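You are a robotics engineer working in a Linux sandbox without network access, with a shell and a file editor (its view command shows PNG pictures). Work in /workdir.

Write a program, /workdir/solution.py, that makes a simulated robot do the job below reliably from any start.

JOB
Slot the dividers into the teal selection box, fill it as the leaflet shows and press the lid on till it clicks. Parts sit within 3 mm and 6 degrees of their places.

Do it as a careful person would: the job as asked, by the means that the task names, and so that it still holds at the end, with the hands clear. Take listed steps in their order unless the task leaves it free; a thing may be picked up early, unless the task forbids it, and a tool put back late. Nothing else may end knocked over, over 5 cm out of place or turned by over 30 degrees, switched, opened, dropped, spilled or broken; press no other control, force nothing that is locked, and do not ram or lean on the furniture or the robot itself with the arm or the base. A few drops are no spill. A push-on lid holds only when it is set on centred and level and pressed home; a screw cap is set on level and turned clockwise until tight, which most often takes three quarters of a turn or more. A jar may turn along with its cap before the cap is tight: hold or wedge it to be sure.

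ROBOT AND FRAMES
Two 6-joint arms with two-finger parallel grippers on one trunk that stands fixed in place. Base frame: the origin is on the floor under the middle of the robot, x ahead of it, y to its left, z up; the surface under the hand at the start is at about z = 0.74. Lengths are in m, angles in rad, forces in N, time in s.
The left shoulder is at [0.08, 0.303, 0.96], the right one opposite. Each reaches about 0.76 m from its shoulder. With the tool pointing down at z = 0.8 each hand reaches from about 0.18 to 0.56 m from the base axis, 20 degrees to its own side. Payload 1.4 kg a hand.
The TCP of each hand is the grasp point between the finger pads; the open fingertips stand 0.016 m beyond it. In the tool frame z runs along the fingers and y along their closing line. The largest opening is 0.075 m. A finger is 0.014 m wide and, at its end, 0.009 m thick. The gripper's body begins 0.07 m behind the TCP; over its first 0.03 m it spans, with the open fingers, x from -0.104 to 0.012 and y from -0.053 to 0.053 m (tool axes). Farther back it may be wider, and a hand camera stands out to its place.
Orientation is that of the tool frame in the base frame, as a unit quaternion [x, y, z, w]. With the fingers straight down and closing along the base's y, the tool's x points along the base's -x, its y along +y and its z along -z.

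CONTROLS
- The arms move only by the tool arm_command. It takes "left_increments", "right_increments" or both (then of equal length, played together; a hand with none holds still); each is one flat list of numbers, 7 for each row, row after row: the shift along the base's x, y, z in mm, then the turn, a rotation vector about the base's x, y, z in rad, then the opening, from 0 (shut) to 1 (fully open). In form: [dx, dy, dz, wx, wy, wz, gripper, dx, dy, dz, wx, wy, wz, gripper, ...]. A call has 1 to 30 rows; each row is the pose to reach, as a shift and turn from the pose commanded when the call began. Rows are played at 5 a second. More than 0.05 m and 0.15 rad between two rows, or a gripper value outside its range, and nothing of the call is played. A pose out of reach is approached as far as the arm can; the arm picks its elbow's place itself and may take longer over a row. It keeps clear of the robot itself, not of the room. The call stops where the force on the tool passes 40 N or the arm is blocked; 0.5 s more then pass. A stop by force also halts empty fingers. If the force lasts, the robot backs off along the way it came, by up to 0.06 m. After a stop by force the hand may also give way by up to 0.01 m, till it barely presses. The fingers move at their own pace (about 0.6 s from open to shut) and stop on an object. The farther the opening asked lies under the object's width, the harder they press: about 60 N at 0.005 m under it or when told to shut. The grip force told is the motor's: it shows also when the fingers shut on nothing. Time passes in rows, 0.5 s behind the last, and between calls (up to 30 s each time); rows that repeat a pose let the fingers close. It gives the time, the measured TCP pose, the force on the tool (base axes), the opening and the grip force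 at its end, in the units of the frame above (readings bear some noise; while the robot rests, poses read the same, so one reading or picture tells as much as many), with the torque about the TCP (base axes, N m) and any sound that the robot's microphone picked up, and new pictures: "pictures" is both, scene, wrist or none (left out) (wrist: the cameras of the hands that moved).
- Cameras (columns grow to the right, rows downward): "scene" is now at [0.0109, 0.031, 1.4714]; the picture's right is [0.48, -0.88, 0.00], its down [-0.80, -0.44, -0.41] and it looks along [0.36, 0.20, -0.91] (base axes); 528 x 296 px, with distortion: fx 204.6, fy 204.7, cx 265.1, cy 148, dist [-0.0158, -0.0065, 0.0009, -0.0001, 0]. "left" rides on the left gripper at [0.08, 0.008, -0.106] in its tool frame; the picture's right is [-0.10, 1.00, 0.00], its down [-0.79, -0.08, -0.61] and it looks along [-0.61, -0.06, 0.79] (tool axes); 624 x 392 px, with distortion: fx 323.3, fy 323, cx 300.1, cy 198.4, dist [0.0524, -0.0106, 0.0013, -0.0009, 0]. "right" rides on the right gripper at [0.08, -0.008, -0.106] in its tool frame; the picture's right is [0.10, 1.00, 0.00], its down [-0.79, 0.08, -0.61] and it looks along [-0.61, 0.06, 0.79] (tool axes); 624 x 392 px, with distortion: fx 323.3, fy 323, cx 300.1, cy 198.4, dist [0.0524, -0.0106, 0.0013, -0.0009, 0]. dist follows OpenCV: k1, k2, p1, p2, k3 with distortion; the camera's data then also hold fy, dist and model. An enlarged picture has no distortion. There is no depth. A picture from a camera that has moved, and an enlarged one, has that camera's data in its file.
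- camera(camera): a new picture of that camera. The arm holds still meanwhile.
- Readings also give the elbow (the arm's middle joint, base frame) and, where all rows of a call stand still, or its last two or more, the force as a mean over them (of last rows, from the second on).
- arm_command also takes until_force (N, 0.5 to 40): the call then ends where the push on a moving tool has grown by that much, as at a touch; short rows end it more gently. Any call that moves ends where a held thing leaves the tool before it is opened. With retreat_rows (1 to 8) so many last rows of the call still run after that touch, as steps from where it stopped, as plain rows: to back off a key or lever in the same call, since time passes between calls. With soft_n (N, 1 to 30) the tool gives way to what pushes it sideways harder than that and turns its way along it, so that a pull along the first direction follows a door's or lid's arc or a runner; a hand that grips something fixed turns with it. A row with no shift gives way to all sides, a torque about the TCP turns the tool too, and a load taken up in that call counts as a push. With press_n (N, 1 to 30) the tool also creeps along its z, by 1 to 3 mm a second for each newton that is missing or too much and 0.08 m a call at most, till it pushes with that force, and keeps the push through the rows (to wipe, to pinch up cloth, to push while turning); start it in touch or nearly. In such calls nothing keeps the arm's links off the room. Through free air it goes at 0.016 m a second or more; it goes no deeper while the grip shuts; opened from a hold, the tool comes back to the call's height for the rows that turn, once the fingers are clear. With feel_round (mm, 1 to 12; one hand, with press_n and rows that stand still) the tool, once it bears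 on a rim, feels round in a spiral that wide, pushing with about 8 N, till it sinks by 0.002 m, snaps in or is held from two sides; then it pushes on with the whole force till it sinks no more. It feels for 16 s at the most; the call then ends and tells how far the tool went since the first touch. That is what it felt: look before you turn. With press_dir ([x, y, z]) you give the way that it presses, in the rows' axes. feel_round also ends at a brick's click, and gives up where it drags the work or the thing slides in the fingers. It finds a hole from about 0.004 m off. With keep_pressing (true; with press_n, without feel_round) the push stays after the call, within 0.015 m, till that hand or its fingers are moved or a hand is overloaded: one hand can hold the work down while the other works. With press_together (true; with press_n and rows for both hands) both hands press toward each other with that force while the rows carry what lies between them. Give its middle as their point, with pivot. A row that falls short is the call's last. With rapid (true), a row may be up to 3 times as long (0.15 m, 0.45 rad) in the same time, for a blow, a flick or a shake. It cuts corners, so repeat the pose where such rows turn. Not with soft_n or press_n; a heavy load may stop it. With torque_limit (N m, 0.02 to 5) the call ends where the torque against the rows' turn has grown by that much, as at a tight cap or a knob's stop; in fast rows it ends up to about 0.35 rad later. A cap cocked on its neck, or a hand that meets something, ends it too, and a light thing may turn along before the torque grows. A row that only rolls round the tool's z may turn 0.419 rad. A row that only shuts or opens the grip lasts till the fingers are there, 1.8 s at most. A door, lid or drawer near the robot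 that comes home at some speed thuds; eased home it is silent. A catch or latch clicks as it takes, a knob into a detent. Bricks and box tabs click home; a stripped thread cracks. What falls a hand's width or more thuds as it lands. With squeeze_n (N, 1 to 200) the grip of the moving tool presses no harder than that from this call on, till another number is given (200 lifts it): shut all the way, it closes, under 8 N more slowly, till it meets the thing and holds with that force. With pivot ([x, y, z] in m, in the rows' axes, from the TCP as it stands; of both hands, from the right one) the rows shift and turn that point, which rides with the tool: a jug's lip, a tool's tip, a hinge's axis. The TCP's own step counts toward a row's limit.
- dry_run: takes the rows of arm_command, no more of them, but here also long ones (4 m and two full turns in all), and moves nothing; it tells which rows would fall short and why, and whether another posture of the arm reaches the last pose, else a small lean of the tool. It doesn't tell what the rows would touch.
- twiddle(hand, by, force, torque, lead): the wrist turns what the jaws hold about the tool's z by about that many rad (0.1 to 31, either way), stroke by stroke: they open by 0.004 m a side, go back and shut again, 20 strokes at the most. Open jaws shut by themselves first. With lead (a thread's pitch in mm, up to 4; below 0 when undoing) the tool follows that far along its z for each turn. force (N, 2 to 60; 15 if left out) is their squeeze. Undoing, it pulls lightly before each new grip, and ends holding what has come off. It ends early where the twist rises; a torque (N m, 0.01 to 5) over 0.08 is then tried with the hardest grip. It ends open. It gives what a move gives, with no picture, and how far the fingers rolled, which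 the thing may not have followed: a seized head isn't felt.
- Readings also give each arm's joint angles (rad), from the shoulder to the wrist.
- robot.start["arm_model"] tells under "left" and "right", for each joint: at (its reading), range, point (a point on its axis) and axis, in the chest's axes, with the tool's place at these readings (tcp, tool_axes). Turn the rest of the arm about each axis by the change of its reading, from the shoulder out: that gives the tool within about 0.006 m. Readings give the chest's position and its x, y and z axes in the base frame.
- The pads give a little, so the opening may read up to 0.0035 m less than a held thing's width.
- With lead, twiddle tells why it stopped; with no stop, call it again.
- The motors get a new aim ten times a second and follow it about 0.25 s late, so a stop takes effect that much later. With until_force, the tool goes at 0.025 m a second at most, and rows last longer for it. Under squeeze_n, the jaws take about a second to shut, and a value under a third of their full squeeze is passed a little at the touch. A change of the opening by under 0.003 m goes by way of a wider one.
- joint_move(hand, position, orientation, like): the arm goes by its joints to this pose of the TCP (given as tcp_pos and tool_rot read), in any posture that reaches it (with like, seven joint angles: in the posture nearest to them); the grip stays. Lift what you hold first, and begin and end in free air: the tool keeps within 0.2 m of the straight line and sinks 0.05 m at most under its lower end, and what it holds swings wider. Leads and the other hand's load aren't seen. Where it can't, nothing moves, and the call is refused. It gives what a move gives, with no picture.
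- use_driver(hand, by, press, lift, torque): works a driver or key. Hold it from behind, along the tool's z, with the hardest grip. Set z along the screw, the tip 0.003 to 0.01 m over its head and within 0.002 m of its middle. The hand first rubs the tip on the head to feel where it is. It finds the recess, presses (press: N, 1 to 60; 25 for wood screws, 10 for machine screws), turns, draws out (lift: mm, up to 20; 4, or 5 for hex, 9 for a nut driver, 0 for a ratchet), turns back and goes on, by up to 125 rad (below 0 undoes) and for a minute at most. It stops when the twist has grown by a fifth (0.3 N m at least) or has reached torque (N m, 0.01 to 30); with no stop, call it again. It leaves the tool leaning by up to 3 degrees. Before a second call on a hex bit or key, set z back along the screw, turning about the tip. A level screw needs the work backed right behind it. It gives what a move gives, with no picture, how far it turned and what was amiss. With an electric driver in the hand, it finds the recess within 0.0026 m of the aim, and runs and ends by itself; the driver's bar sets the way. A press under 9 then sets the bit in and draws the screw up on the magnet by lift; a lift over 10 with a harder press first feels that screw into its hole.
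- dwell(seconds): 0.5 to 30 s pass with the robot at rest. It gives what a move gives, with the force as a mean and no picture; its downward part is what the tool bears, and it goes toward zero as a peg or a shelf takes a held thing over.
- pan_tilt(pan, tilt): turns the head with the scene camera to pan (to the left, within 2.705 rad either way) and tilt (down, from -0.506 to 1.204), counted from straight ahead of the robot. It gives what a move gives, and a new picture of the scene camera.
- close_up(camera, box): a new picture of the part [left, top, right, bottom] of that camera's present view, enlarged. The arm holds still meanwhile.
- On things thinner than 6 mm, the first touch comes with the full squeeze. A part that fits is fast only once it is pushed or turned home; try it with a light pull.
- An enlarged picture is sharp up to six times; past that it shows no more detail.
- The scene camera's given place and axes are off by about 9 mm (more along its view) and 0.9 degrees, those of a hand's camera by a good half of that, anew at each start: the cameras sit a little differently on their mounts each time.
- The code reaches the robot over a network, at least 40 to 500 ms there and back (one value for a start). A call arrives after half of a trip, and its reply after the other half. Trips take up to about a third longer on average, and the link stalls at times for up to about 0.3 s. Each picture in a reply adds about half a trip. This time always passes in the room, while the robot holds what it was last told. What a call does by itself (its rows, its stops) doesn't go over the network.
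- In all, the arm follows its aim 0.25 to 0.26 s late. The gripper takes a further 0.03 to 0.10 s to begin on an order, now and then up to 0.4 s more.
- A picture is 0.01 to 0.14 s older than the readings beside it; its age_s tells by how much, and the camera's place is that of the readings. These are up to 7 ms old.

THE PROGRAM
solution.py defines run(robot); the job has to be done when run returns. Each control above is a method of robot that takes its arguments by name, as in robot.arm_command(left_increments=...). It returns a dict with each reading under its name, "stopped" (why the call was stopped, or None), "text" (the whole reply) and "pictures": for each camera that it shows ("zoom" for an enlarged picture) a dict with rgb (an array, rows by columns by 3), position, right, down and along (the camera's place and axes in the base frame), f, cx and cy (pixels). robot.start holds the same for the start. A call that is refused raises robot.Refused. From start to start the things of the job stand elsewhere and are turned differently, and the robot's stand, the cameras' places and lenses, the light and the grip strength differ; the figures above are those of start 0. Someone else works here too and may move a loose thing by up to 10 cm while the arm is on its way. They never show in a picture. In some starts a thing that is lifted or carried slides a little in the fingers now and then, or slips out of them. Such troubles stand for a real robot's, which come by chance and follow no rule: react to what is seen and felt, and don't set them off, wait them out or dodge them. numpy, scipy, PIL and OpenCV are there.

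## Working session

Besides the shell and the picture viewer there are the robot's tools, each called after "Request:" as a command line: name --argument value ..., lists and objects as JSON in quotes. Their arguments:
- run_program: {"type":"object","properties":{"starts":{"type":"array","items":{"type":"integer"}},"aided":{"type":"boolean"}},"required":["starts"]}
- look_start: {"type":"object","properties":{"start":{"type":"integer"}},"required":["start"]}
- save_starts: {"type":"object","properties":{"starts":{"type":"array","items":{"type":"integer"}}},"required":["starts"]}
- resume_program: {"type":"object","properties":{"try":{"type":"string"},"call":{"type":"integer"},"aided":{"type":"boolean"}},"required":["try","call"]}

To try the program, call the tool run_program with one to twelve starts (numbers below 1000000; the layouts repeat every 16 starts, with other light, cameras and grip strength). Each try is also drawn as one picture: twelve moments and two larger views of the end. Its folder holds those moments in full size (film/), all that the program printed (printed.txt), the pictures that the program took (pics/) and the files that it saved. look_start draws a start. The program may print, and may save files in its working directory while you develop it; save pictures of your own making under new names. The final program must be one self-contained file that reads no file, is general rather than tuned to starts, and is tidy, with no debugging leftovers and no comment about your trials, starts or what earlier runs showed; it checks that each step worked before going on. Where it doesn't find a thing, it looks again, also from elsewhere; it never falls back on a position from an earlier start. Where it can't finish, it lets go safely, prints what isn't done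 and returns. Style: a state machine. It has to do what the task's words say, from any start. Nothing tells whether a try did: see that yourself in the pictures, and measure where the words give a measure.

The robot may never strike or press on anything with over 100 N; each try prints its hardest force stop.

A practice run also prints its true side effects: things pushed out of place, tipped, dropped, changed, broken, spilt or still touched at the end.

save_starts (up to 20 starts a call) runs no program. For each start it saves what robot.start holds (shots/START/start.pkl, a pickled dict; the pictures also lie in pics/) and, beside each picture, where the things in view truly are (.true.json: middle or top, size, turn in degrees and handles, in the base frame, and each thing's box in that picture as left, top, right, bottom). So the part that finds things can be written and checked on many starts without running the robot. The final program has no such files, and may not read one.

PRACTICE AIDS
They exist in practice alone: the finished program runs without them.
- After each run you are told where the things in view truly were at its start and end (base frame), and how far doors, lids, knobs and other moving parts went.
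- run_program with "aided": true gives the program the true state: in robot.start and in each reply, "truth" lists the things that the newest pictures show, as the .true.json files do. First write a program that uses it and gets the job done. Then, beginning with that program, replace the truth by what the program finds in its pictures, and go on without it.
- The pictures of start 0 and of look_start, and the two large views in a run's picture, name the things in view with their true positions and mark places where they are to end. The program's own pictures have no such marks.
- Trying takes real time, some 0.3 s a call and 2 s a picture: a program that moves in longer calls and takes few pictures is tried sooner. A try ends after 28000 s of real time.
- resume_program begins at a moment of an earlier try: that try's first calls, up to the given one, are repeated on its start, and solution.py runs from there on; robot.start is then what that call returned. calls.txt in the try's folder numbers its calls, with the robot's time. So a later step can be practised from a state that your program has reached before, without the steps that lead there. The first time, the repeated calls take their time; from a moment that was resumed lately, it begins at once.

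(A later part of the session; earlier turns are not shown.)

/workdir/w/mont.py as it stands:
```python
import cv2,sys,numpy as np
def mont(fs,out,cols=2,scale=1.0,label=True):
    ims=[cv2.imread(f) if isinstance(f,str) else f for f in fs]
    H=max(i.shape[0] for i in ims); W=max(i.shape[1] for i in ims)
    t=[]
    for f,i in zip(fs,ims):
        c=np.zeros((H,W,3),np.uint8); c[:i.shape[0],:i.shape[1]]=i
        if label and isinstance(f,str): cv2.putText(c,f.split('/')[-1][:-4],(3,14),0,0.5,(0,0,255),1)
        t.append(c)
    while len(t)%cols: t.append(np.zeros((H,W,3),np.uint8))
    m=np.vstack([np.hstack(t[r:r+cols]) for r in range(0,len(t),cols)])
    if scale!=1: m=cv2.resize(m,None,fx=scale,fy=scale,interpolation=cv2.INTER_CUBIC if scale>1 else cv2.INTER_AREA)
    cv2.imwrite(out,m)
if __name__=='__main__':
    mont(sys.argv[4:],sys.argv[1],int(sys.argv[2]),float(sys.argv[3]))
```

```bash
cd /workdir; cat w/lg.sh w/seg.sh; awk '$1>=740 && $1<=842' runs/058_start201/dbg.txt | grep -v "follow\|trim \[\|clasp" | cut -c1-170 | head -150
```

```text
#!/bin/bash
# lg.sh run n : last n lines of condensed log
grep -v "confirm\|notch \[\|found\| follow \| trim \|^[0-9]* -- " runs/$1/dbg.txt | tail -${2:-20} | tr -s ' ' | cut -c1-${3:-130}
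#!/bin/bash
# seg.sh run from to
awk -v a=$2 -v b=$3 '$1>=a && $1<=b' runs/$1/dbg.txt | grep -v "confirm\|notch \[\| follow \| trim \|^[0-9]* -- " | tr -s ' ' | cut -c1-${4:-120}
744 -- let_go
746 -- inspect
749 box left [ 0.8  0.9 -0.3  1.1 -0.5  1.3] share 0.91 n 106 s 1.1
749 placed toffee  [ 0.  52.3] world [-0.1 -0.5] 0.6 deg share 1.00
749 -- choose
749 == 9 pistachio blondie left [490.5 187.6 772.3] yaw -24>-1 pitch 0.5
749 -- scout
751 confirm [490.5 187.6 773.5] [488.3 178.8 772. ] share 0.37 n 36
751 found []
751 scout: gone
751 -- choose
751 == 9 pistachio blondie left [434.5 212.8 773.6] yaw -32>-1 pitch 0.5
751 -- scout
753 confirm [457.4 288.9 773.5] [458.4 286.3 774.3] share 0.99 n 100
753 confirm [434.5 212.8 773.5] [432.9 213.6 773.8] share 1.00 n 97
753 confirm [415.5 301.8 773.5] [422.  302.1 773.8] share 0.42 n 16
753 found [('pistach', [458, 286, 774]), ('pistach', [433, 214, 774])]
753 -- take_aim
755 aim [-2.8  0.7 -0.8  4.4 11.1  1.1] share 0.91 s 1.3
755   miss [ 0.7  0.8 -7.8 -4.1 11.6  4.8]
755 -- grasp
758 last look [ 1.3  0.4  1.2  0.8 -0.3 -2. ] share 0.85
761 grasp off [ 1.9  0.   0.4  0.  -1.3 -0. ] width 39.2 1.9
762 seek held [-0.9 -0.1  0.6  2.8 -1.5 -5.7] share 0.84 n 59 w 39.2
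763 -- carry
764 held still share 0.87 of 0.84 w 39.2 f 1.2
765 -- align
767 held still share 0.89 of 0.84 w 39.2 f 1.6
767 box left [ 1.3  1.4  0.8  0.7 -1.7  5.2] share 0.85 n 72 s 1.6
767   align [-0.8 -0.7 -1.  -0.6  4.9 -2.7]
767 -- lower_brownie
769 box left [-0.   0.7 -0.3  1.3  1.1  2.7] share 0.85 n 52 s 0.9
769 held still share 0.88 of 0.84 w 39.2 f 1.5
769 lowered [ 0.2 -1.   1.8 -5.  -1.3 -0.7] [ 0.6 -0.9  3.7]
774 box left [ 0.5 -0.4  0.8 -0.6 -2.2  2.2] share 0.84 n 52 s 2.5
774 held still share 0.88 of 0.84 w 39.2 f 2.2
774 lowered [ 0.   0.1  1.5 -1.4 -2.4 -0.2] [ 1.4 -0.7 -1.2]
774 -- let_go
776 -- inspect
779 box left [ 0.6  0.5 -0.2 -0.1 -0.3  2.7] share 0.86 n 73 s 0.8
779 placed pistach [ 52.3 -52.3] world [2.3 0.1] 0.1 deg share 1.00
779 -- nudge
783 nudge [ 1.1 -1.5  6.8 -5.8 -5.9  0.8] [-1.  -0.7  4.3]
789 nudged [ 0.2  1.4 -1.8  0.4 31.3  8.7] [-3.2  2.9  0.3]
790 -- inspect
792 box left [-0.9 -1.3  0.1 -0.5  0.  -2.7] share 0.85 n 74 s 1.4
792 placed pistach [ 52.3 -52.3] world [0.4 1.1] 0.5 deg share 1.00
792 -- choose
792 == 10 pistachio blondie left [458.4 286.3 774.3] yaw -27>-1 pitch 0.2
792 -- scout
794 confirm [458.4 286.3 773.5] [457.4 287.2 773.6] share 1.00 n 97
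794 found [('pistach', [457, 287, 774])]
794 -- take_aim
796 aim [-0.6 -0.  -0.4  2.6  9.   0.9] share 1.00 s 0.9
796   miss [-1.3  1.2 -1.9 -7.2  3.1  7.4]
796 -- grasp
800 last look [ 0.4  0.6  0.7  0.9  0.  -0.3] share 0.87
805 grasp off [ 1.1  0.   1.   0.  -0.6  0. ] width 38.7 3.3
806 seek held [-1.2 -0.2  0.6  4.9  4.1 -4.5] share 0.99 n 70 w 38.7
807 -- carry
808 held still share 1.00 of 0.99 w 38.7 f 3.8
809 -- align
811 held still share 0.27 of 0.99 w 34.6 f 2.4
811 seek held [  -1.7   -0.2    0.1   -2.5 -462.4    5.5] share 0.44 n 32 w 34.6
811 box left [-1.2 -3.9 -1.1 -7.4  2.4  0.8] share 0.86 n 83 s 3.6
811   align [ -15.    26.5    3.9   98.5 -415.2  -25.5]
811 -- recover
811 RECOVER 34.6 [333.9 -42.7 832.9]
814   ! stopped in row 5 (left hand): the held thing left the tool; the commanded pose is now the measured one ['stopped in row 5 (left hand): the held thing left the too
814 HALTED in recover stopped in row 5 (left hand): the held thing left the tool; the commanded pose is now the measured one
814 -- recover
814 RECOVER 21.7 [334.  -38.9 844.8]
819 -- survey
829 confirm [409.  -20.  773.5] [409.1 -20.3 773.9] share 0.73 n 62
829 confirm [359.5 497.5 773.5] [368.5 495.5 773.5] share 0.39 n 30
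829 confirm [409.   34.  773.5] [409.9  33.8 774.5] share 0.72 n 61
829 confirm [404.5 -74.  773.5] [404.8 -73.8 773.5] share 0.67 n 48
829 confirm [461.5 -18.5 773.5] [460.9 -18.8 774.7] share 1.00 n 85
829 confirm [386.5 -47.  773.5] [385.1 -48.  773.5] share 0.38 n 32
829 confirm [ 325.  -269.   773.5] [ 315.5 -260.7  773.4] share 0.39 n 38
829 confirm [ 383.5 -272.   773.5] [ 381.4 -272.4  772.8] share 0.53 n 52
829 confirm [ 314.5 -291.5  773.5] [ 305.6 -284.1  773.4] share 0.36 n 35
829 confirm [ 335.5 -245.   773.5] [ 331.7 -249.   773.5] share 0.50 n 49
829 confirm [ 359.5 -324.5  773.5] [ 359.6 -319.8  773.6] share 0.38 n 37
829 confirm [388.  -96.5 773.5] [379.3 -88.4 773.6] share 0.36 n 26
829 confirm [ 368.5 -305.   773.5] [ 369.8 -296.9  773.4] share 0.36 n 28
829 confirm [392.5 322.  773.5] [392.2 321.3 773. ] share 1.00 n 110
829 confirm [461.5 -71.  773.5] [460.9 -70.6 773.7] share 1.00 n 84
829 confirm [346.  -57.5 773.5] [337.3 -66.1 773.6] share 0.40 n 44
829 confirm [338.5 -21.5 773.5] [342.5 -26.6 773.9] share 0.54 n 59
829 found [('pistach', [392, 321, 773])]
829 confirm [ 554.5 -273.5  773.5] [ 557.4 -275.3  773.3] share 0.97 n 31
829 square lid -18.0 deg, 502.7
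829 found [('lid', [557, -275, 773])]
829 survey ['lid', 'pistach']
829 -- seek_fallen
837 tumbled pistach 1 [360.1 -70.2 775.9] tilt 91 merit 2.7
837 tumbled pistach 1 [474.7 416.3 776.2] tilt 45 merit 0.1
837 tumbled pistach 1 [381.7 420.7 771.6] tilt 63 merit 0.2
837 tumbled pistach 1 [274.5 302.2 775.2] tilt 20 merit 0.1
837 tumbled pistach 1 [302.7 176.7 772.9] tilt 31 merit 0.1
837 tumbled pistach 1 [296.1 476.9 759.4] tilt 40 merit 0.2
837 tumbled pistach 1 [400.7 382.3 774.5] tilt 48 merit 0.0
841 tumbled pistach 2 [360.2 -66.2 781.4] tilt 90 merit 2.7
841 -- choose_righting
841 == R pistachio blondie ('left', 'cost 10.6 lying 1.57 pitch -0.6>0.7 yaw -3.1>0.0 tilt 0.27 depth -9 pick 9.8 roll -0.53')
841 -- scout
842   ! None ['left hand out of reach, approached as far as the arm can: row 29 (row 29: joint 4 at its end (1 is at the shoulder); short by 0.007 m and 0.122 rad)']
842 HALTED in scout out of reach
842 -- recover
842 RECOVER 51.5 [321.5 -48.6 870.2]
```

```bash
cd /workdir; w/seg.sh 058_start201 680 749 150; ls runs/058_start201 | tr '\n' ' ' | cut -c1-1500
```

```text
682 DROPPED toffee brownie [0.5 0.2 0.8]
682 RECOVER 59.7 [488.5 238.3 839.3]
696 found [('toffee ', [512, 222, 773]), ('pistach', [392, 321, 773]), ('pistach', [459, 286, 773]), ('pistach', [493, 185, 774]), ('pistach', [435, 2
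696 square lid -18.0 deg, 525.1
696 found [('lid', [557, -275, 773])]
696 survey ['lid', 'toffee ', 'pistach', 'pistach', 'pistach', 'pistach']
696 == 8 toffee brownie left [512.2 222. 773.1] yaw -121>-91 pitch 0.0
698 found [('toffee ', [511, 225, 772]), ('pistach', [457, 289, 774]), ('pistach', [490, 188, 772]), ('pistach', [390, 324, 774])]
700 aim [ 1.2 -0.7 -0.1 -0.9 -2.2 1.6] share 0.96 s 0.5
700 miss [ 2.1 -0.3 1.3 -0.9 -8.1 -1.9]
702 last look [ 1. 0.4 0.4 0.1 -0.6 -0.9] share 0.93
703 clasp 39.3/1.9
704 clasp 35.5/4.5
705 clasp 35.5/4.2
705 grasp off [ 0.5 -0. 0.4 -0. -2.4 -0. ] width 35.5 4.2
706 seek held [-0.2 -0.1 0.3 -0.1 -5.1 3. ] share 0.89 n 54 w 35.5
708 held still share 0.89 of 0.89 w 35.5 f 4.2
711 held still share 0.89 of 0.89 w 35.5 f 4.4
711 box left [-1.2 0.9 -0.7 3.8 3.2 -0.6] share 0.91 n 96 s 1.1
711 align [-1.1 2.4 0. 8. 9.3 3.7]
715 held still share 0.89 of 0.89 w 35.5 f 4.2
715 box left [-0.4 1.2 0.4 2.8 0.8 -0.5] share 0.93 n 100 s 2.3
715 align [ 0.8 0.8 -0.9 -2.4 -1.4 1.1]
717 box left [-0.9 -0.8 -0.5 -0.6 1.3 -1.5] share 0.90 n 66 s 1.3
717 held still share 0.96 of 0.89 w 35.5 f 4.7
717 lowered [-4.4 -0.8 8.8 1.9 15.8 1. ] [0.3 0.4 5.6]
722 box left [-0.1 0.7 0.4 0.1 0.8 1.6] share 0.91 n 68 s 1.4
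722 held still share 0.96 of 0.89 w 35.7 f 4.9
722 lowered [ 0.1 0. 6.8 -4.4 -6.8 -2.5] [-1.6 1.9 -0.4]
725 box left [ 0.5 0.8 0.1 0.5 -0.5 0.3] share 0.91 n 68 s 1.4
725 held still share 0.96 of 0.89 w 35.6 f 5.3
725 lowered [ 0.3 -0. 5.3 0.7 -3.9 0.8] [-1.6 0.6 1.7]
730 box left [-0.3 0.8 -0.1 0.4 1.2 1.3] share 0.91 n 67 s 1.7
730 held still share 0.96 of 0.89 w 36.1 f 5.8
730 lowered [ 0.7 0.6 4.7 -0.4 -5.2 -0.8] [-3.3 2. 1.5]
738 box left [-0.6 -0.1 -0.1 0.3 0.7 -0.7] share 0.91 n 68 s 0.9
738 held still share 0.98 of 0.89 w 36.0 f 4.3
738 lowered [ 1. 0.4 5. 0.5 -1.9 1.8] [-2. 2.6 0.5]
749 box left [ 0.8 0.9 -0.3 1.1 -0.5 1.3] share 0.91 n 106 s 1.1
749 placed toffee [ 0. 52.3] world [-0.1 -0.5] 0.6 deg share 1.00
749 == 9 pistachio blondie left [490.5 187.6 772.3] yaw -24>-1 pitch 0.5
calls.txt dbg.txt film film.png fit006_001.jpg fit006_002.jpg fit006_003.jpg fit006_004.jpg fit006_005.jpg fit006_006.jpg fit006_007.jpg fit018_008.jpg fit018_009.jpg fit018_010.jpg fit018_011.jpg fit018_012.jpg fit018_013.jpg fit018_014.jpg fit031_015.jpg fit031_016.jpg fit031_017.jpg fit031_018.jpg fit031_019.jpg fit031_020.jpg fit031_021.jpg fit040_022.jpg fit040_023.jpg fit040_024.jpg fit040_025.jpg fit040_026.jpg fit040_027.jpg fit040_028.jpg fit040_029.jpg fit040_030.jpg fit040_031.jpg fit040_032.jpg fit040_033.jpg fit040_034.jpg fit040_035.jpg fit040_036.jpg fit040_037.jpg fit040_038.jpg fit040_039.jpg fit040_040.jpg fit040_041.jpg fit040_042.jpg fit040_043.jpg fit040_044.jpg fit040_045.jpg fit040_046.jpg fit040_047.jpg fit040_048.jpg fit040_049.jpg fit040_050.jpg fit040_051.jpg fit040_052.jpg fit040_053.jpg fit040_054.jpg fit040_055.jpg fit040_056.jpg fit040_057.jpg fit040_058.jpg fit040_059.jpg fit040_060.jpg fit040_061.jpg fit040_062.jpg fit040_063.jpg fit040_064.jpg fit042_065.jpg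 fit042_066.jpg fit042_067.jpg fit042_068.jpg fit042_069.jpg fit042_070.jpg fit042_071.jpg fit042_072.jpg fit042_073.jpg fit042_074.jpg fit042_075.jpg fit044_076.jpg fit046_077.jpg fit048_078.jpg fit054_079.jpg fit054_080.jpg fit055_081.jpg fit055_082.jpg fit058_083.jpg fit058_084.jpg fit062_085.jpg fit062_086.jpg fit070_087.jpg fit070_088.jpg fit072_089.jpg fit074_090.jpg fit079_091.jpg fit079_092.jpg fit081_093.jpg fit081_094.jpg fit081_095.jpg fit081_096.jpg fit081_097.jpg fit081_098.jp
```

View /workdir/runs/058_start201/film.png

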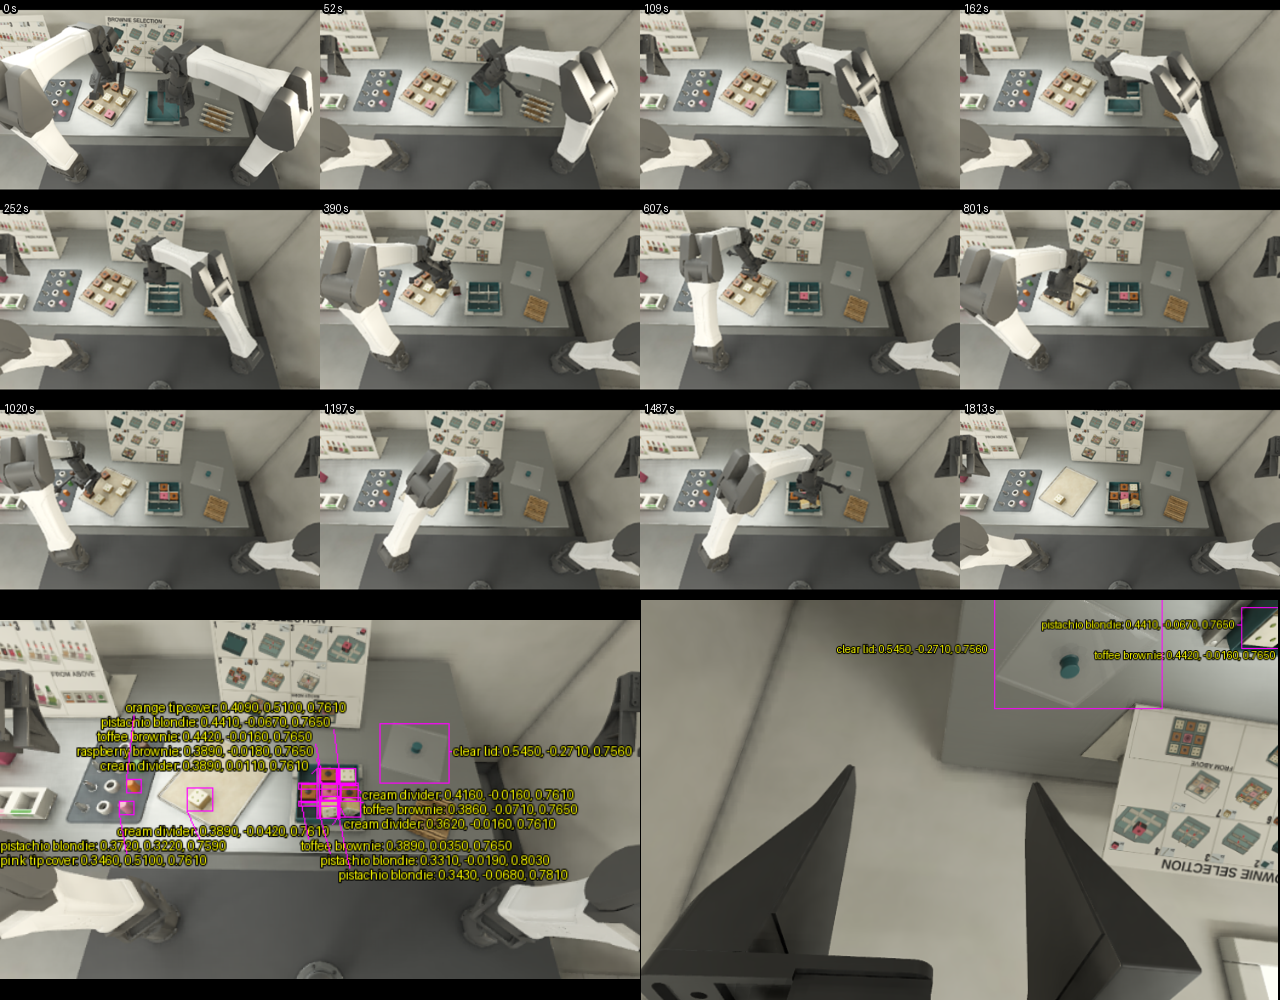

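```bash
cd /workdir; d=runs/058_start201; python3 w/mont.py /tmp/m.png 3 0.7 $(for c in 698 702 706 708 711 717 749 751 767; do ls $d/fit${c}_*.jpg | tail -1; done)
```

```text
(no output)
```

View /tmp/m.png

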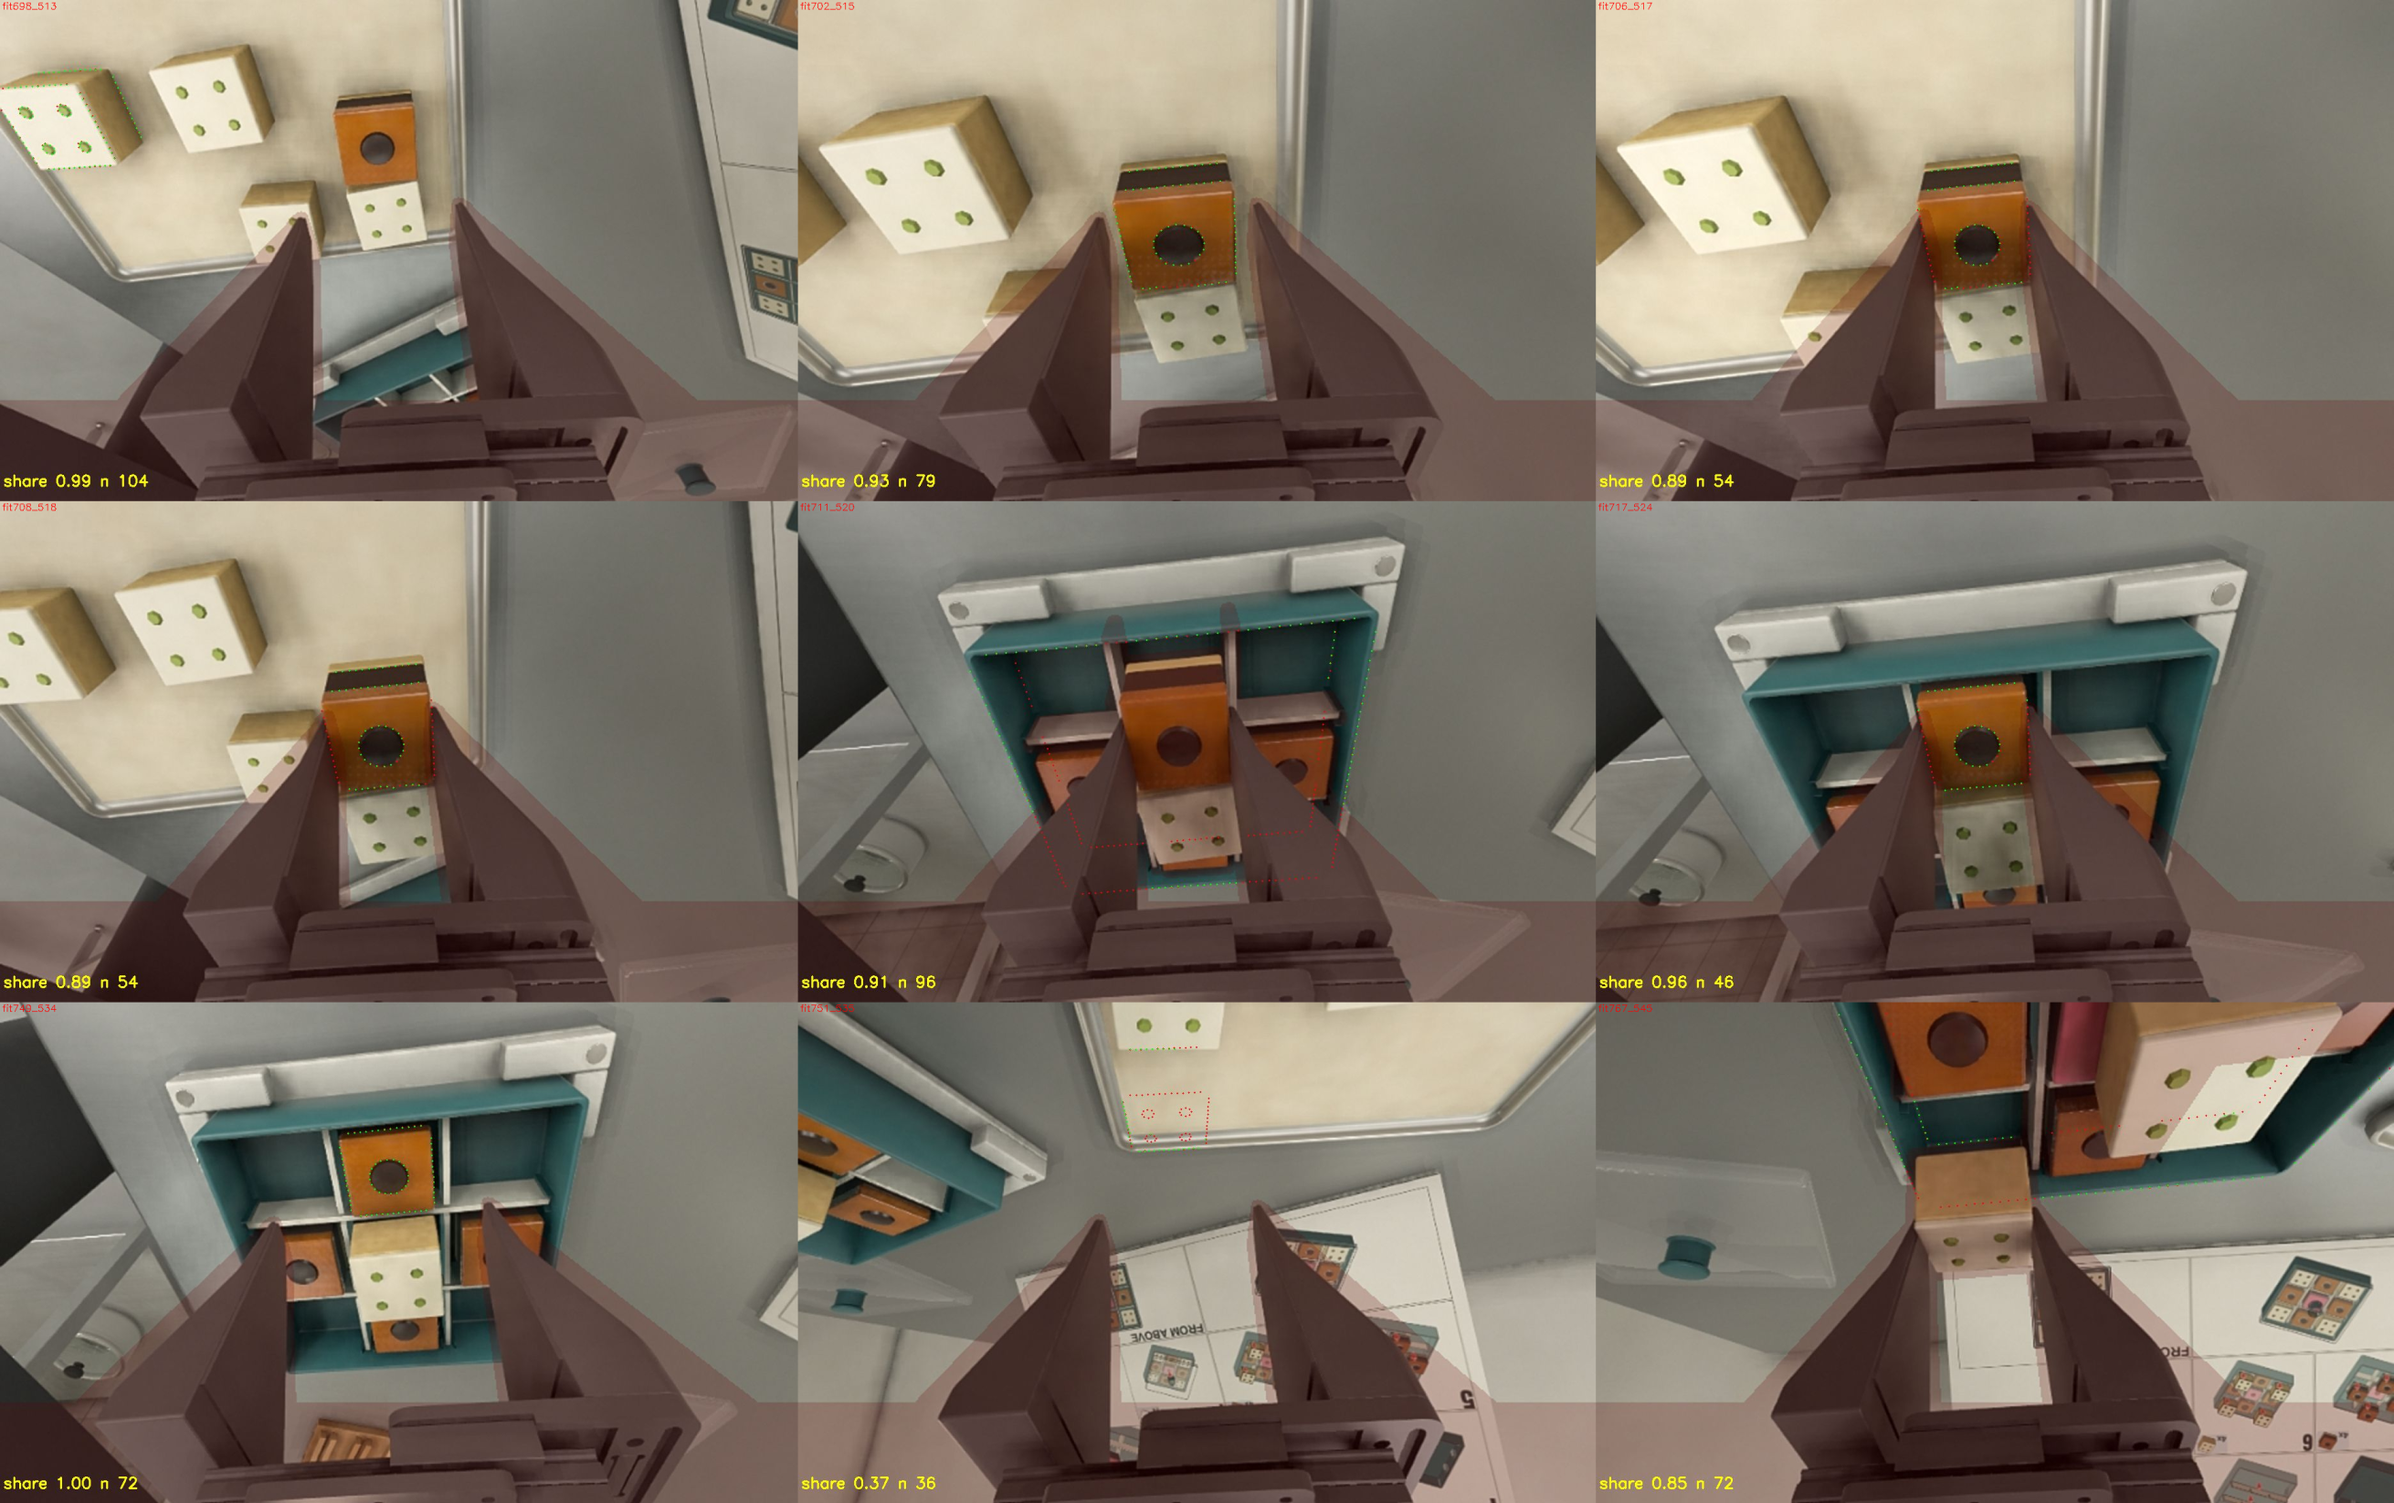

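```bash
cd /workdir; w/seg.sh 058_start206 393 500 150 | grep -v "tumbled .* 1 \[\|square lid\|found\|survey"; echo; w/seg.sh 058_start206 720 860 150 | grep -v "tumbled .* 1 \[\|square lid\|found\|survey"; echo;  w/seg.sh 058_start202 524 605 150 | grep -v "tumbled .* 1 \[\|square lid\|found"
```

```text
393 tumbled toffee 2 [350.9 22.6 757.6] tilt 83 merit 3.1
393 == R toffee brownie ('right', 'cost 0.8 lying -1.44 pitch 0.6>-0.6 yaw 2.0>2.7 tilt -0.24 depth 0 pick 0.2 roll -0.04')
398 aim [ 0.3 -0.4 -4.9 -4. -106.5 -47.2] share 0.76 s 3.2
398 miss [ 1. -5.8 0.9 -82. -85.2 0.3]
400 aim [ 0.1 -1. -0.2 3.8 -19.9 -0.2] share 0.83 s 0.6
400 miss [ -0.7 -1.8 -0.1 -20.9 -8.9 -4.1]
402 last look [ 1.5 -1.3 -0.2 0.1 -0.6 1.8] share 0.28
402 BACK OFF
427 tumbled toffee 2 [350.4 24.5 756.3] tilt 89 merit 3.2
427 == R toffee brownie ('right', 'cost 1.2 lying -1.55 pitch 0.6>-0.6 yaw 1.9>2.7 tilt -0.35 depth 0 pick 0.2 roll 0.02')
432 aim [ 2.5 0.2 -2.1 12.8 -14.9 12.7] share 0.79 s 1.1
432 miss [ 2. -2.2 -3.5 -16.8 12.4 -9.3]
434 last look [ 0. -0.4 0.1 -0.4 0.9 -1.6] share 0.30
434 BACK OFF
459 tumbled toffee 2 [350.9 24.7 756.1] tilt 88 merit 3.3
459 == R toffee brownie ('right', 'cost 1.2 lying -1.54 pitch 0.6>-0.6 yaw 1.9>2.7 tilt -0.34 depth 0 pick 0.2 roll 0.02')
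464 aim [ 2.4 0.7 -2.3 11.4 -14.7 18.9] share 0.84 s 1.2
464 miss [ 2.7 -1.1 -1.6 -19.3 11.9 -11.6]
466 last look [ 0. 0.1 -0.2 0.2 -0.5 1.7] share 0.37
467 clasp 38.7/0.6
468 clasp 35.2/2.9
469 clasp 35.2/2.7
469 grasp off [ 1.6 -0. -0.2 -0. -0.8 0. ] width 35.2 2.7
485 == 5 toffee brownie right [342.2 24.1 772.3] yaw 157>90 pitch 0.0
490 aim [ 1.1 -1.4 -0.5 -0.8 -7.8 2. ] share 0.95 s 0.9
490 miss [ -0.5 -0.6 1.3 -4.6 -10.4 0.4]
493 last look [-0.5 -0.8 0.3 0.1 -0.3 -0.1] share 0.94
494 clasp 39.5/1.6
495 clasp 35.0/2.6
496 clasp 35.0/2.9
496 grasp off [-0.2 -0. 0.7 -0. -9.8 -0. ] width 35.0 2.9
497 seek held [ 0.2 0.1 -0.7 -0.6 -21.3 -2.6] share 0.80 n 49 w 35.0
499 held still share 0.79 of 0.80 w 35.0 f 2.6

722 box right [ 0.5 -0.8 -0.1 -0.6 -0.1 -0.1] share 0.98 n 123 s 1.3
722 placed pistach [ 52.3 -52.3] world [ 0.3 -1.6] 0.1 deg share 0.67
727 tumbled pistach 2 [ 441.2 -170.1 765.4] tilt 1 merit 2.8
727 REVISIT
730 box right [-0.4 0.4 0.7 0.6 0.8 2.5] share 0.97 n 127 s 1.6
730 placed pistach [ 52.3 -52.3] world [ 0.2 -1.4] 0.2 deg share 0.68
730 == 10 pistachio blondie left [414.4 121.9 774.5] yaw -88>-90 pitch 0.5
736 aim [ -4.7 -8.2 -4.1 -10.5 12.2 45.9] share 0.44 s 3.5
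736 BACK OFF
738 == 10 pistachio blondie left [493.5 124.1 774.9] yaw -84>-90 pitch 0.5
743 aim [ 1.4 -1.8 0. 2.4 5.3 -3.8] share 0.96 s 0.9
743 miss [ 2.3 1.8 1.1 -5.7 -4.7 6.1]
747 last look [-0.2 1.4 0.4 0.3 -0.6 1. ] share 0.54
748 clasp 39.6/4.4
749 clasp 39.3/1.4
749 grasp off [ 0.2 0. -0.1 0. 5.2 0. ] width 39.3 1.4
750 seek held [ -1.5 -0.1 0.7 2.2 -37.6 -6.7] share 0.76 n 53 w 39.3
753 DROPPED pistachio blondie [0.5 0.1 0.8]
753 RECOVER 60.199999999999996 [452.3 72.3 845.5]
779 tumbled pistach 2 [437.1 33.7 760.8] tilt 90 merit 3.9
779 == R pistachio blondie ('right', 'cost 1.2 lying -1.57 pitch 0.6>-0.6 yaw 1.5>2.7 tilt -0.37 depth 0 pick 0.1 roll 0.00')
784 aim [ -2. 0.5 -1.6 -11.2 -14. 2.9] share 0.93 s 0.9
784 miss [ 1.5 -1.5 2.8 -12.9 -2. 12. ]
787 last look [ 1. -0.6 -0.2 -0.3 0.4 -3.6] share 0.34
787 BACK OFF
812 tumbled pistach 2 [437. 33.8 761.3] tilt 90 merit 4.0
812 == R pistachio blondie ('right', 'cost 1.2 lying -1.57 pitch 0.6>-0.6 yaw 1.5>2.7 tilt -0.37 depth 0 pick 0.1 roll 0.00')
817 aim [ -2.2 1.3 -1.8 -7. -10.8 -0.9] share 0.93 s 1.0
817 miss [ 2. -2.7 1.4 -14.7 2.1 5.5]
820 last look [ 0.5 -0.9 -0.2 0.2 0.5 -1.5] share 0.39
821 clasp 38.7/4.5
822 clasp 38.7/4.4
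822 grasp off [ 1.5 -0. -1. -0. -3.4 -0. ] width 38.7 4.4
838 == 10 pistachio blondie right [345.1 22.6 772.3] yaw -23>0 pitch 0.0
842 aim [ 0.4 0.8 -0.6 -0.6 -0.3 -3. ] share 0.99 s 0.5
842 miss [ 0.1 1. 2.3 4.2 -1.4 1.4]
845 last look [ 0.1 0.5 -0.3 -0.1 0.6 0.3] share 0.95
846 clasp 39.9/1.2
847 clasp 37.7/5.6
848 clasp 37.8/5.1
848 grasp off [-0. -0. -0.4 -0. 4.2 -0. ] width 37.8 5.1
849 seek held [ 0. 0.1 -0. -1.1 -0.4 1. ] share 0.99 n 72 w 37.8
851 held still share 1.00 of 0.99 w 37.8 f 5.3
854 held still share 0.97 of 0.99 w 37.8 f 5.2
854 box right [ 0.8 0.2 0. 0.7 -2.1 -2.8] share 0.79 n 59 s 1.0
854 align [-2. 0.7 -2. -3.6 9.9 7.2]
857 held still share 0.99 of 0.99 w 37.8 f 5.2
857 box right [-0.1 -0. -0.2 -0.5 -0.5 0.2] share 0.81 n 62 s 0.6
857 align [ -0.2 0.3 -2.2 -11.2 1.3 -1.4]
859 box right [ 0.8 -0.2 0.4 0.2 -1.5 -1.1] share 0.86 n 42 s 0.7
859 held still share 1.00 of 0.99 w 37.8 f 5.2
859 lowered [-1. -0.8 0.4 -2. 1.8 0.5] [-0.8 2.2 3.2]

524 tumbled pistach 2 [442.3 89.7 771.2] tilt 90 merit 2.6
524 == R pistachio blondie ('left', 'cost 6.3 lying -1.57 pitch 0.0>0.0 yaw -1.6>0.0 tilt -1.57 depth -9 pick 3.3 roll 0.01')
528 aim [ 1.8 0.6 1.3 11.6 23.9 -31.4] share 0.57 s 1.2
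528 miss [ 2.3 -1.8 0.3 -24.8 33.1 -8.6]
532 last look [-0.9 0.9 0.3 -0.2 -1.2 -3.5] share 0.41
533 clasp 42.1/3.6
534 clasp 42.3/3.2
535 clasp 42.3/3.6
536 clasp 42.3/3.8
537 clasp 42.3/3.3
538 clasp 42.3/3.0
539 clasp 42.3/3.3
539 grasp off [-1. 0. 0.6 -0. 15.3 -0. ] width 42.3 3.3
555 survey ['lid', 'pistach', 'pistach', 'pistach']
567 tumbled pistach 2 [438.6 84.5 768.5] tilt 94 merit 3.2
567 == R pistachio blondie ('left', 'cost 7.1 lying -1.63 pitch 0.0>-0.1 yaw -1.7>0.0 tilt -1.53 depth -9 pick 4.1 roll 0.06')
571 aim [ 0.5 0.2 1.3 1.1 1.6 23.2] share 0.78 s 0.7
571 miss [ -1. 0.2 -1.5 -0.1 -19.6 -1.4]
575 last look [-0.1 1.4 -0.6 -0.4 2.1 3.2] share 0.61
576 clasp 38.9/3.2
577 clasp 38.9/3.3
577 grasp off [-8. 0. -0.4 0. -0.3 0. ] width 38.9 3.3
593 survey ['lid', 'toffee ', 'pistach', 'pistach', 'pistach']
605 tumbled pistach 2 [ 304.8 -283.8 800.5] tilt 138 merit 1.5
605 == R pistachio blondie ('right', 'cost 14.1 lying 3.06 pitch -0.6>0.7 yaw -1.7>0.8 tilt 1.76 depth 0 pick 0.8 roll -0.66')
```

```bash
cd /workdir; d=runs/058_start206; e=runs/058_start202; python3 w/mont.py /tmp/m.png 3 0.5 $(for c in 400 402 736 784 787; do ls $d/fit${c}_*.jpg | tail -1; done) $(for c in 528 532 571 575; do ls $e/fit${c}_*.jpg | tail -1; done); sed -n 1,175p s/c2_find.py
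```

```text
def circle(radius, z, angles, centre=(0, 0), **looks):
    out = np.c_[np.cos(angles), np.sin(angles), 0 * angles]
    return Edge(out * radius + [*centre, z], np.cross(Z, out), out, **looks)


def dot_edges(kind):
    angles = np.linspace(0, 2 * np.pi, 8 if len(kind.dots) > 1 else 20, endpoint=False)
    return [circle(kind.dot_radius, 0.2 * MM, angles, dot, tone=-LIGHT) for dot in kind.dots]


def brownie_edges(eye, kind, width=BROWNIE, boxed=False):
    """The top's far edges, the layers of the near sides and the dots; `width` is that along y."""
    edges = []
    for normal in SIDES:
        along = np.cross(Z, normal)
        s = np.linspace(-16, 16, 13)[:, None] * MM * along
        beyond = eye @ normal - BROWNIE / 2
        if beyond > 0.11 * eye[2]:
            layers = kind.layers[:1] if boxed else kind.layers
            edges += [Edge(normal * BROWNIE / 2 - Z * depth + s, along, -Z) for depth in layers]
        elif beyond < 0.025 * eye[2]:
            axis = normal * (BROWNIE / 2 - 1.1 * MM) - Z * 1.1 * MM
            outward = unit(np.cross(axis - eye, along))
            outward *= np.sign(outward @ normal)
            edges.append(Edge(axis + outward * 1.1 * MM + s, along, outward, least=1.5))
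    edges += dot_edges(kind)
    for edge in edges:
        edge.points = edge.points * [1, width / BROWNIE, 1]
    return edges


def divider_edges(eye, _kind, racked=False):
    """In the rack, the top's edges. Over the box, the outline, whether seen from above or side on."""
    s = np.linspace(-72, 72, 37)[:, None] * MM
    whole = s[np.abs(np.abs(s[:, 0]) - SLOT) > 5 * MM]
    half, near = DIVIDER / 2, Y * np.sign(eye[1])
    side_on = abs(eye[1]) > 0.2 * eye[2] and not racked
    inner = np.abs(whole[:, 0]) < (40 * MM if racked else 1)
    edges = []
    for part, tone in ((whole[inner], LIGHT if racked or side_on else -TEAL), (whole[~inner], None)):
        edges += [Edge(part * X - near * half[1], X, -near, tone, 4),
                  Edge(part * X + near * half[1] - Z * (0 if racked else DIVIDER[2]), X, near, tone, 4)]
    for end in (X, -X):
        facing = eye @ end > half[0]
        if side_on:
            corner = end * half[0] + near * half[1] * (-1 if facing else 1)
            edges.append(Edge(corner - Z * np.linspace(5, 17, 7)[:, None] * MM, Z, end, least=4, span=0))
        else:
            corner = end * (half[0] - MM) - Z * (DIVIDER[2] - MM if facing else MM)
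            edges.append(Edge(np.tile(corner, (4, 1)), Y, end, least=3, span=0))
    return edges


def knob_edges(eye, _kind):
    """The outline of the teal knob on the clear lid; all round it there is more red."""
    heading = np.arctan2(eye[1], eye[0])
    return [circle(13.55 * MM, -0.4 * MM, heading + np.pi + np.linspace(-1.6, 1.6, 19), tone=-X),
            circle(13.85 * MM, -21 * MM, heading + np.linspace(-1.1, 1.1, 13), tone=-X)]


# The squeeze, the opening that the fingers may not pass, the least and most opening of a sound hold,
# and the opening beyond which it is a light one.
Grip = namedtuple("Grip", "squeeze stop least most light", defaults=[np.inf])


class Kind:
    """A kind of part, with how it is seen and gripped. A part's frame lies in the middle of its top."""

    # How far over its grip the hand takes aim, and how freely the part may lie by then.
    hover, play = 25 * MM, spread([3 * MM] * 2, 1.0 * MM, [0.01] * 2, 0.05)

    def __init__(self, name, edges, size, turns, depth, wide, parted, grip, **looks):
        self.name, self.edges, self.size = name, edges, np.array(size)
        self.turns = [level(0, 2 * np.pi * i / turns) for i in range(turns)]
        self.depth, self.wide, self.parted = (length * MM for length in (depth, wide, parted))
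        self.grip = grip
        # How high over the box's rim it is carried: a wide part hangs lower if it tilts in the fingers.
        self.headroom = 12 * MM + 0.18 * (size[0] - BROWNIE)
        self.__dict__.update(looks)
        self.corners = np.array([[x, y, z] for x in (-0.5, 0.5) for y in (-0.5, 0.5) for z in (0, -1)]) * self.size

    def model(self, **options):
        return lambda eye: self.edges(eye, self, **options)

    def hand_on(self, pitch, depth=None):
        """The tool's pose, in the part's frame, for a grip that leans by `pitch`."""
        T = hand_down(0, 0, pitch)
        T[:3, 3] = Z * (6 * MM * abs(np.sin(pitch)) - (depth or self.depth)) - T[:3, :3] @ [-2 * MM, 0, FINGER_TIP]
        return T

    def nearest(self, pose, other):
        """The one among a part's like poses that is turned most nearly as another pose."""
        return max((pose @ T for T in self.turns), key=lambda T: T[:3, 0] @ other[:3, 0])


def divider(name):
    return Kind(name, divider_edges, DIVIDER, 2, depth=9, wide=22, parted=18, grip=Grip(40, 0, 1 * MM, 5 * MM))


def brownie(name, grip, foods, layers, dot_radius, dots=((0, 0),)):
    """`foods` are those of the dots and then of the layers from the top down; `layers` are the depths between them."""
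    return Kind(name, brownie_edges, (BROWNIE, BROWNIE, BROWNIE_HEIGHT), 4, depth=9, wide=55, parted=46, grip=grip,
                foods=foods.split(), layers=np.array(layers) * MM, dot_radius=dot_radius * MM, dots=np.array(dots) * MM)


FUDGY = Grip(1.3, 32.5 * MM, 24 * MM, 38.4 * MM, 36.5 * MM)
CAKEY = Grip(1.5, 0, 24 * MM, 39.8 * MM, 39.35 * MM)
NOTCH_UP, NOTCH_DOWN = divider("notch-up divider"), divider("notch-down divider")
RASPBERRY = brownie("raspberry brownie", FUDGY, "pink pink chocolate chocolate", (4.5, 28.9), 5.95)
TOFFEE = brownie("toffee brownie", FUDGY, "chocolate caramel chocolate cake", (6.4, 21), 8.95)
PISTACHIO = brownie("pistachio blondie", CAKEY, "nut white cake cake", (0.9, 28.9), 2.8,
                    [(x, y) for x in (-9, 9) for y in (-9, 9)])
LID = Kind("lid", knob_edges, (2 * LID_HALF, 2 * LID_HALF, 33 * MM), 4, depth=16, wide=45, parted=45,
           grip=Grip(40, 0, 20 * MM, 31 * MM), play=spread([3 * MM] * 3, [0.04] * 2, 0.001))
DIVIDERS, BROWNIES = (NOTCH_UP, NOTCH_DOWN), (RASPBERRY, TOFFEE, PISTACHIO)


class Part:
    def __init__(self, kind, pose):
        self.kind, self.pose = kind, pose

    def distance(self, pose):
        return np.linalg.norm(self.pose[:2, 3] - pose[:2, 3])


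def in_cells(kind, *cells):
    return [Part(kind, level([i * CELL, j * CELL, BROWNIE_HEIGHT - BOX_DEPTH])) for i, j in cells]


# The leaflet's steps, as places in the box's frame.
DIVIDER_TOP = -13 * MM
LEAFLET = [*(Part(NOTCH_UP, level([x, 0, DIVIDER_TOP], np.pi / 2)) for x in (SLOT, -SLOT)),
           *(Part(NOTCH_DOWN, level([0, y, DIVIDER_TOP])) for y in (SLOT, -SLOT)),
           *in_cells(RASPBERRY, (0, 0)),
           *in_cells(TOFFEE, (0, -1), (1, 0), (-1, 0), (0, 1)),
           *in_cells(PISTACHIO, (1, -1), (-1, -1), (1, 1), (-1, 1)),
           Part(LID, level(Z * 24.5 * MM))]


# ---------------------------------------------------------------- finding things

class Plan:
    """The tints of some views, laid flat onto a level plane."""

    STEP = 1.5 * MM

    def __init__(self, views, height, low, high):
        self.views = views
        x, y = (np.arange(a, b, self.STEP) for a, b in zip(low, high))
        self.points = np.stack(np.broadcast_arrays(x[:, None], y, height), -1)
        tints, nearest = np.zeros(self.points.shape, np.float32), np.zeros(self.points.shape[:2])
        for view in views:
            uv = view.pixels(self.points).astype(np.float32)
            inward = self.inward(view, uv)
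            better = inward > nearest
            tints[better] = cv2.remap(view.tints, uv[..., 0], uv[..., 1], cv2.INTER_LINEAR)[better]
            nearest[better] = inward[better]
        self.red, self.yellow, self.light = np.moveaxis(tints, 2, 0)
        self.seen = nearest > 0

    @staticmethod
    def inward(view, uv):
        return np.min(np.minimum(uv, view.size - uv), -1) * view.shows(uv)

    def best_view(self, point):
        return max(self.views, key=lambda view: self.inward(view, view.pixels(point)))

    def covers(self, part):
        corners = apply(part.pose, part.kind.corners * [1, 1, 0])
        cells = np.round((corners - self.points[0, 0])[:, :2] / self.STEP).astype(int)
        return np.all((cells >= 0) & (cells < self.seen.shape)) and self.seen[tuple(cells.T)].all()

    def mean(self, values, outer, inner=0.0):
        """The mean of the seen values in a ring round each point."""
        radius = np.hypot(*np.meshgrid(*[steps_to(outer, self.STEP)] * 2))
```

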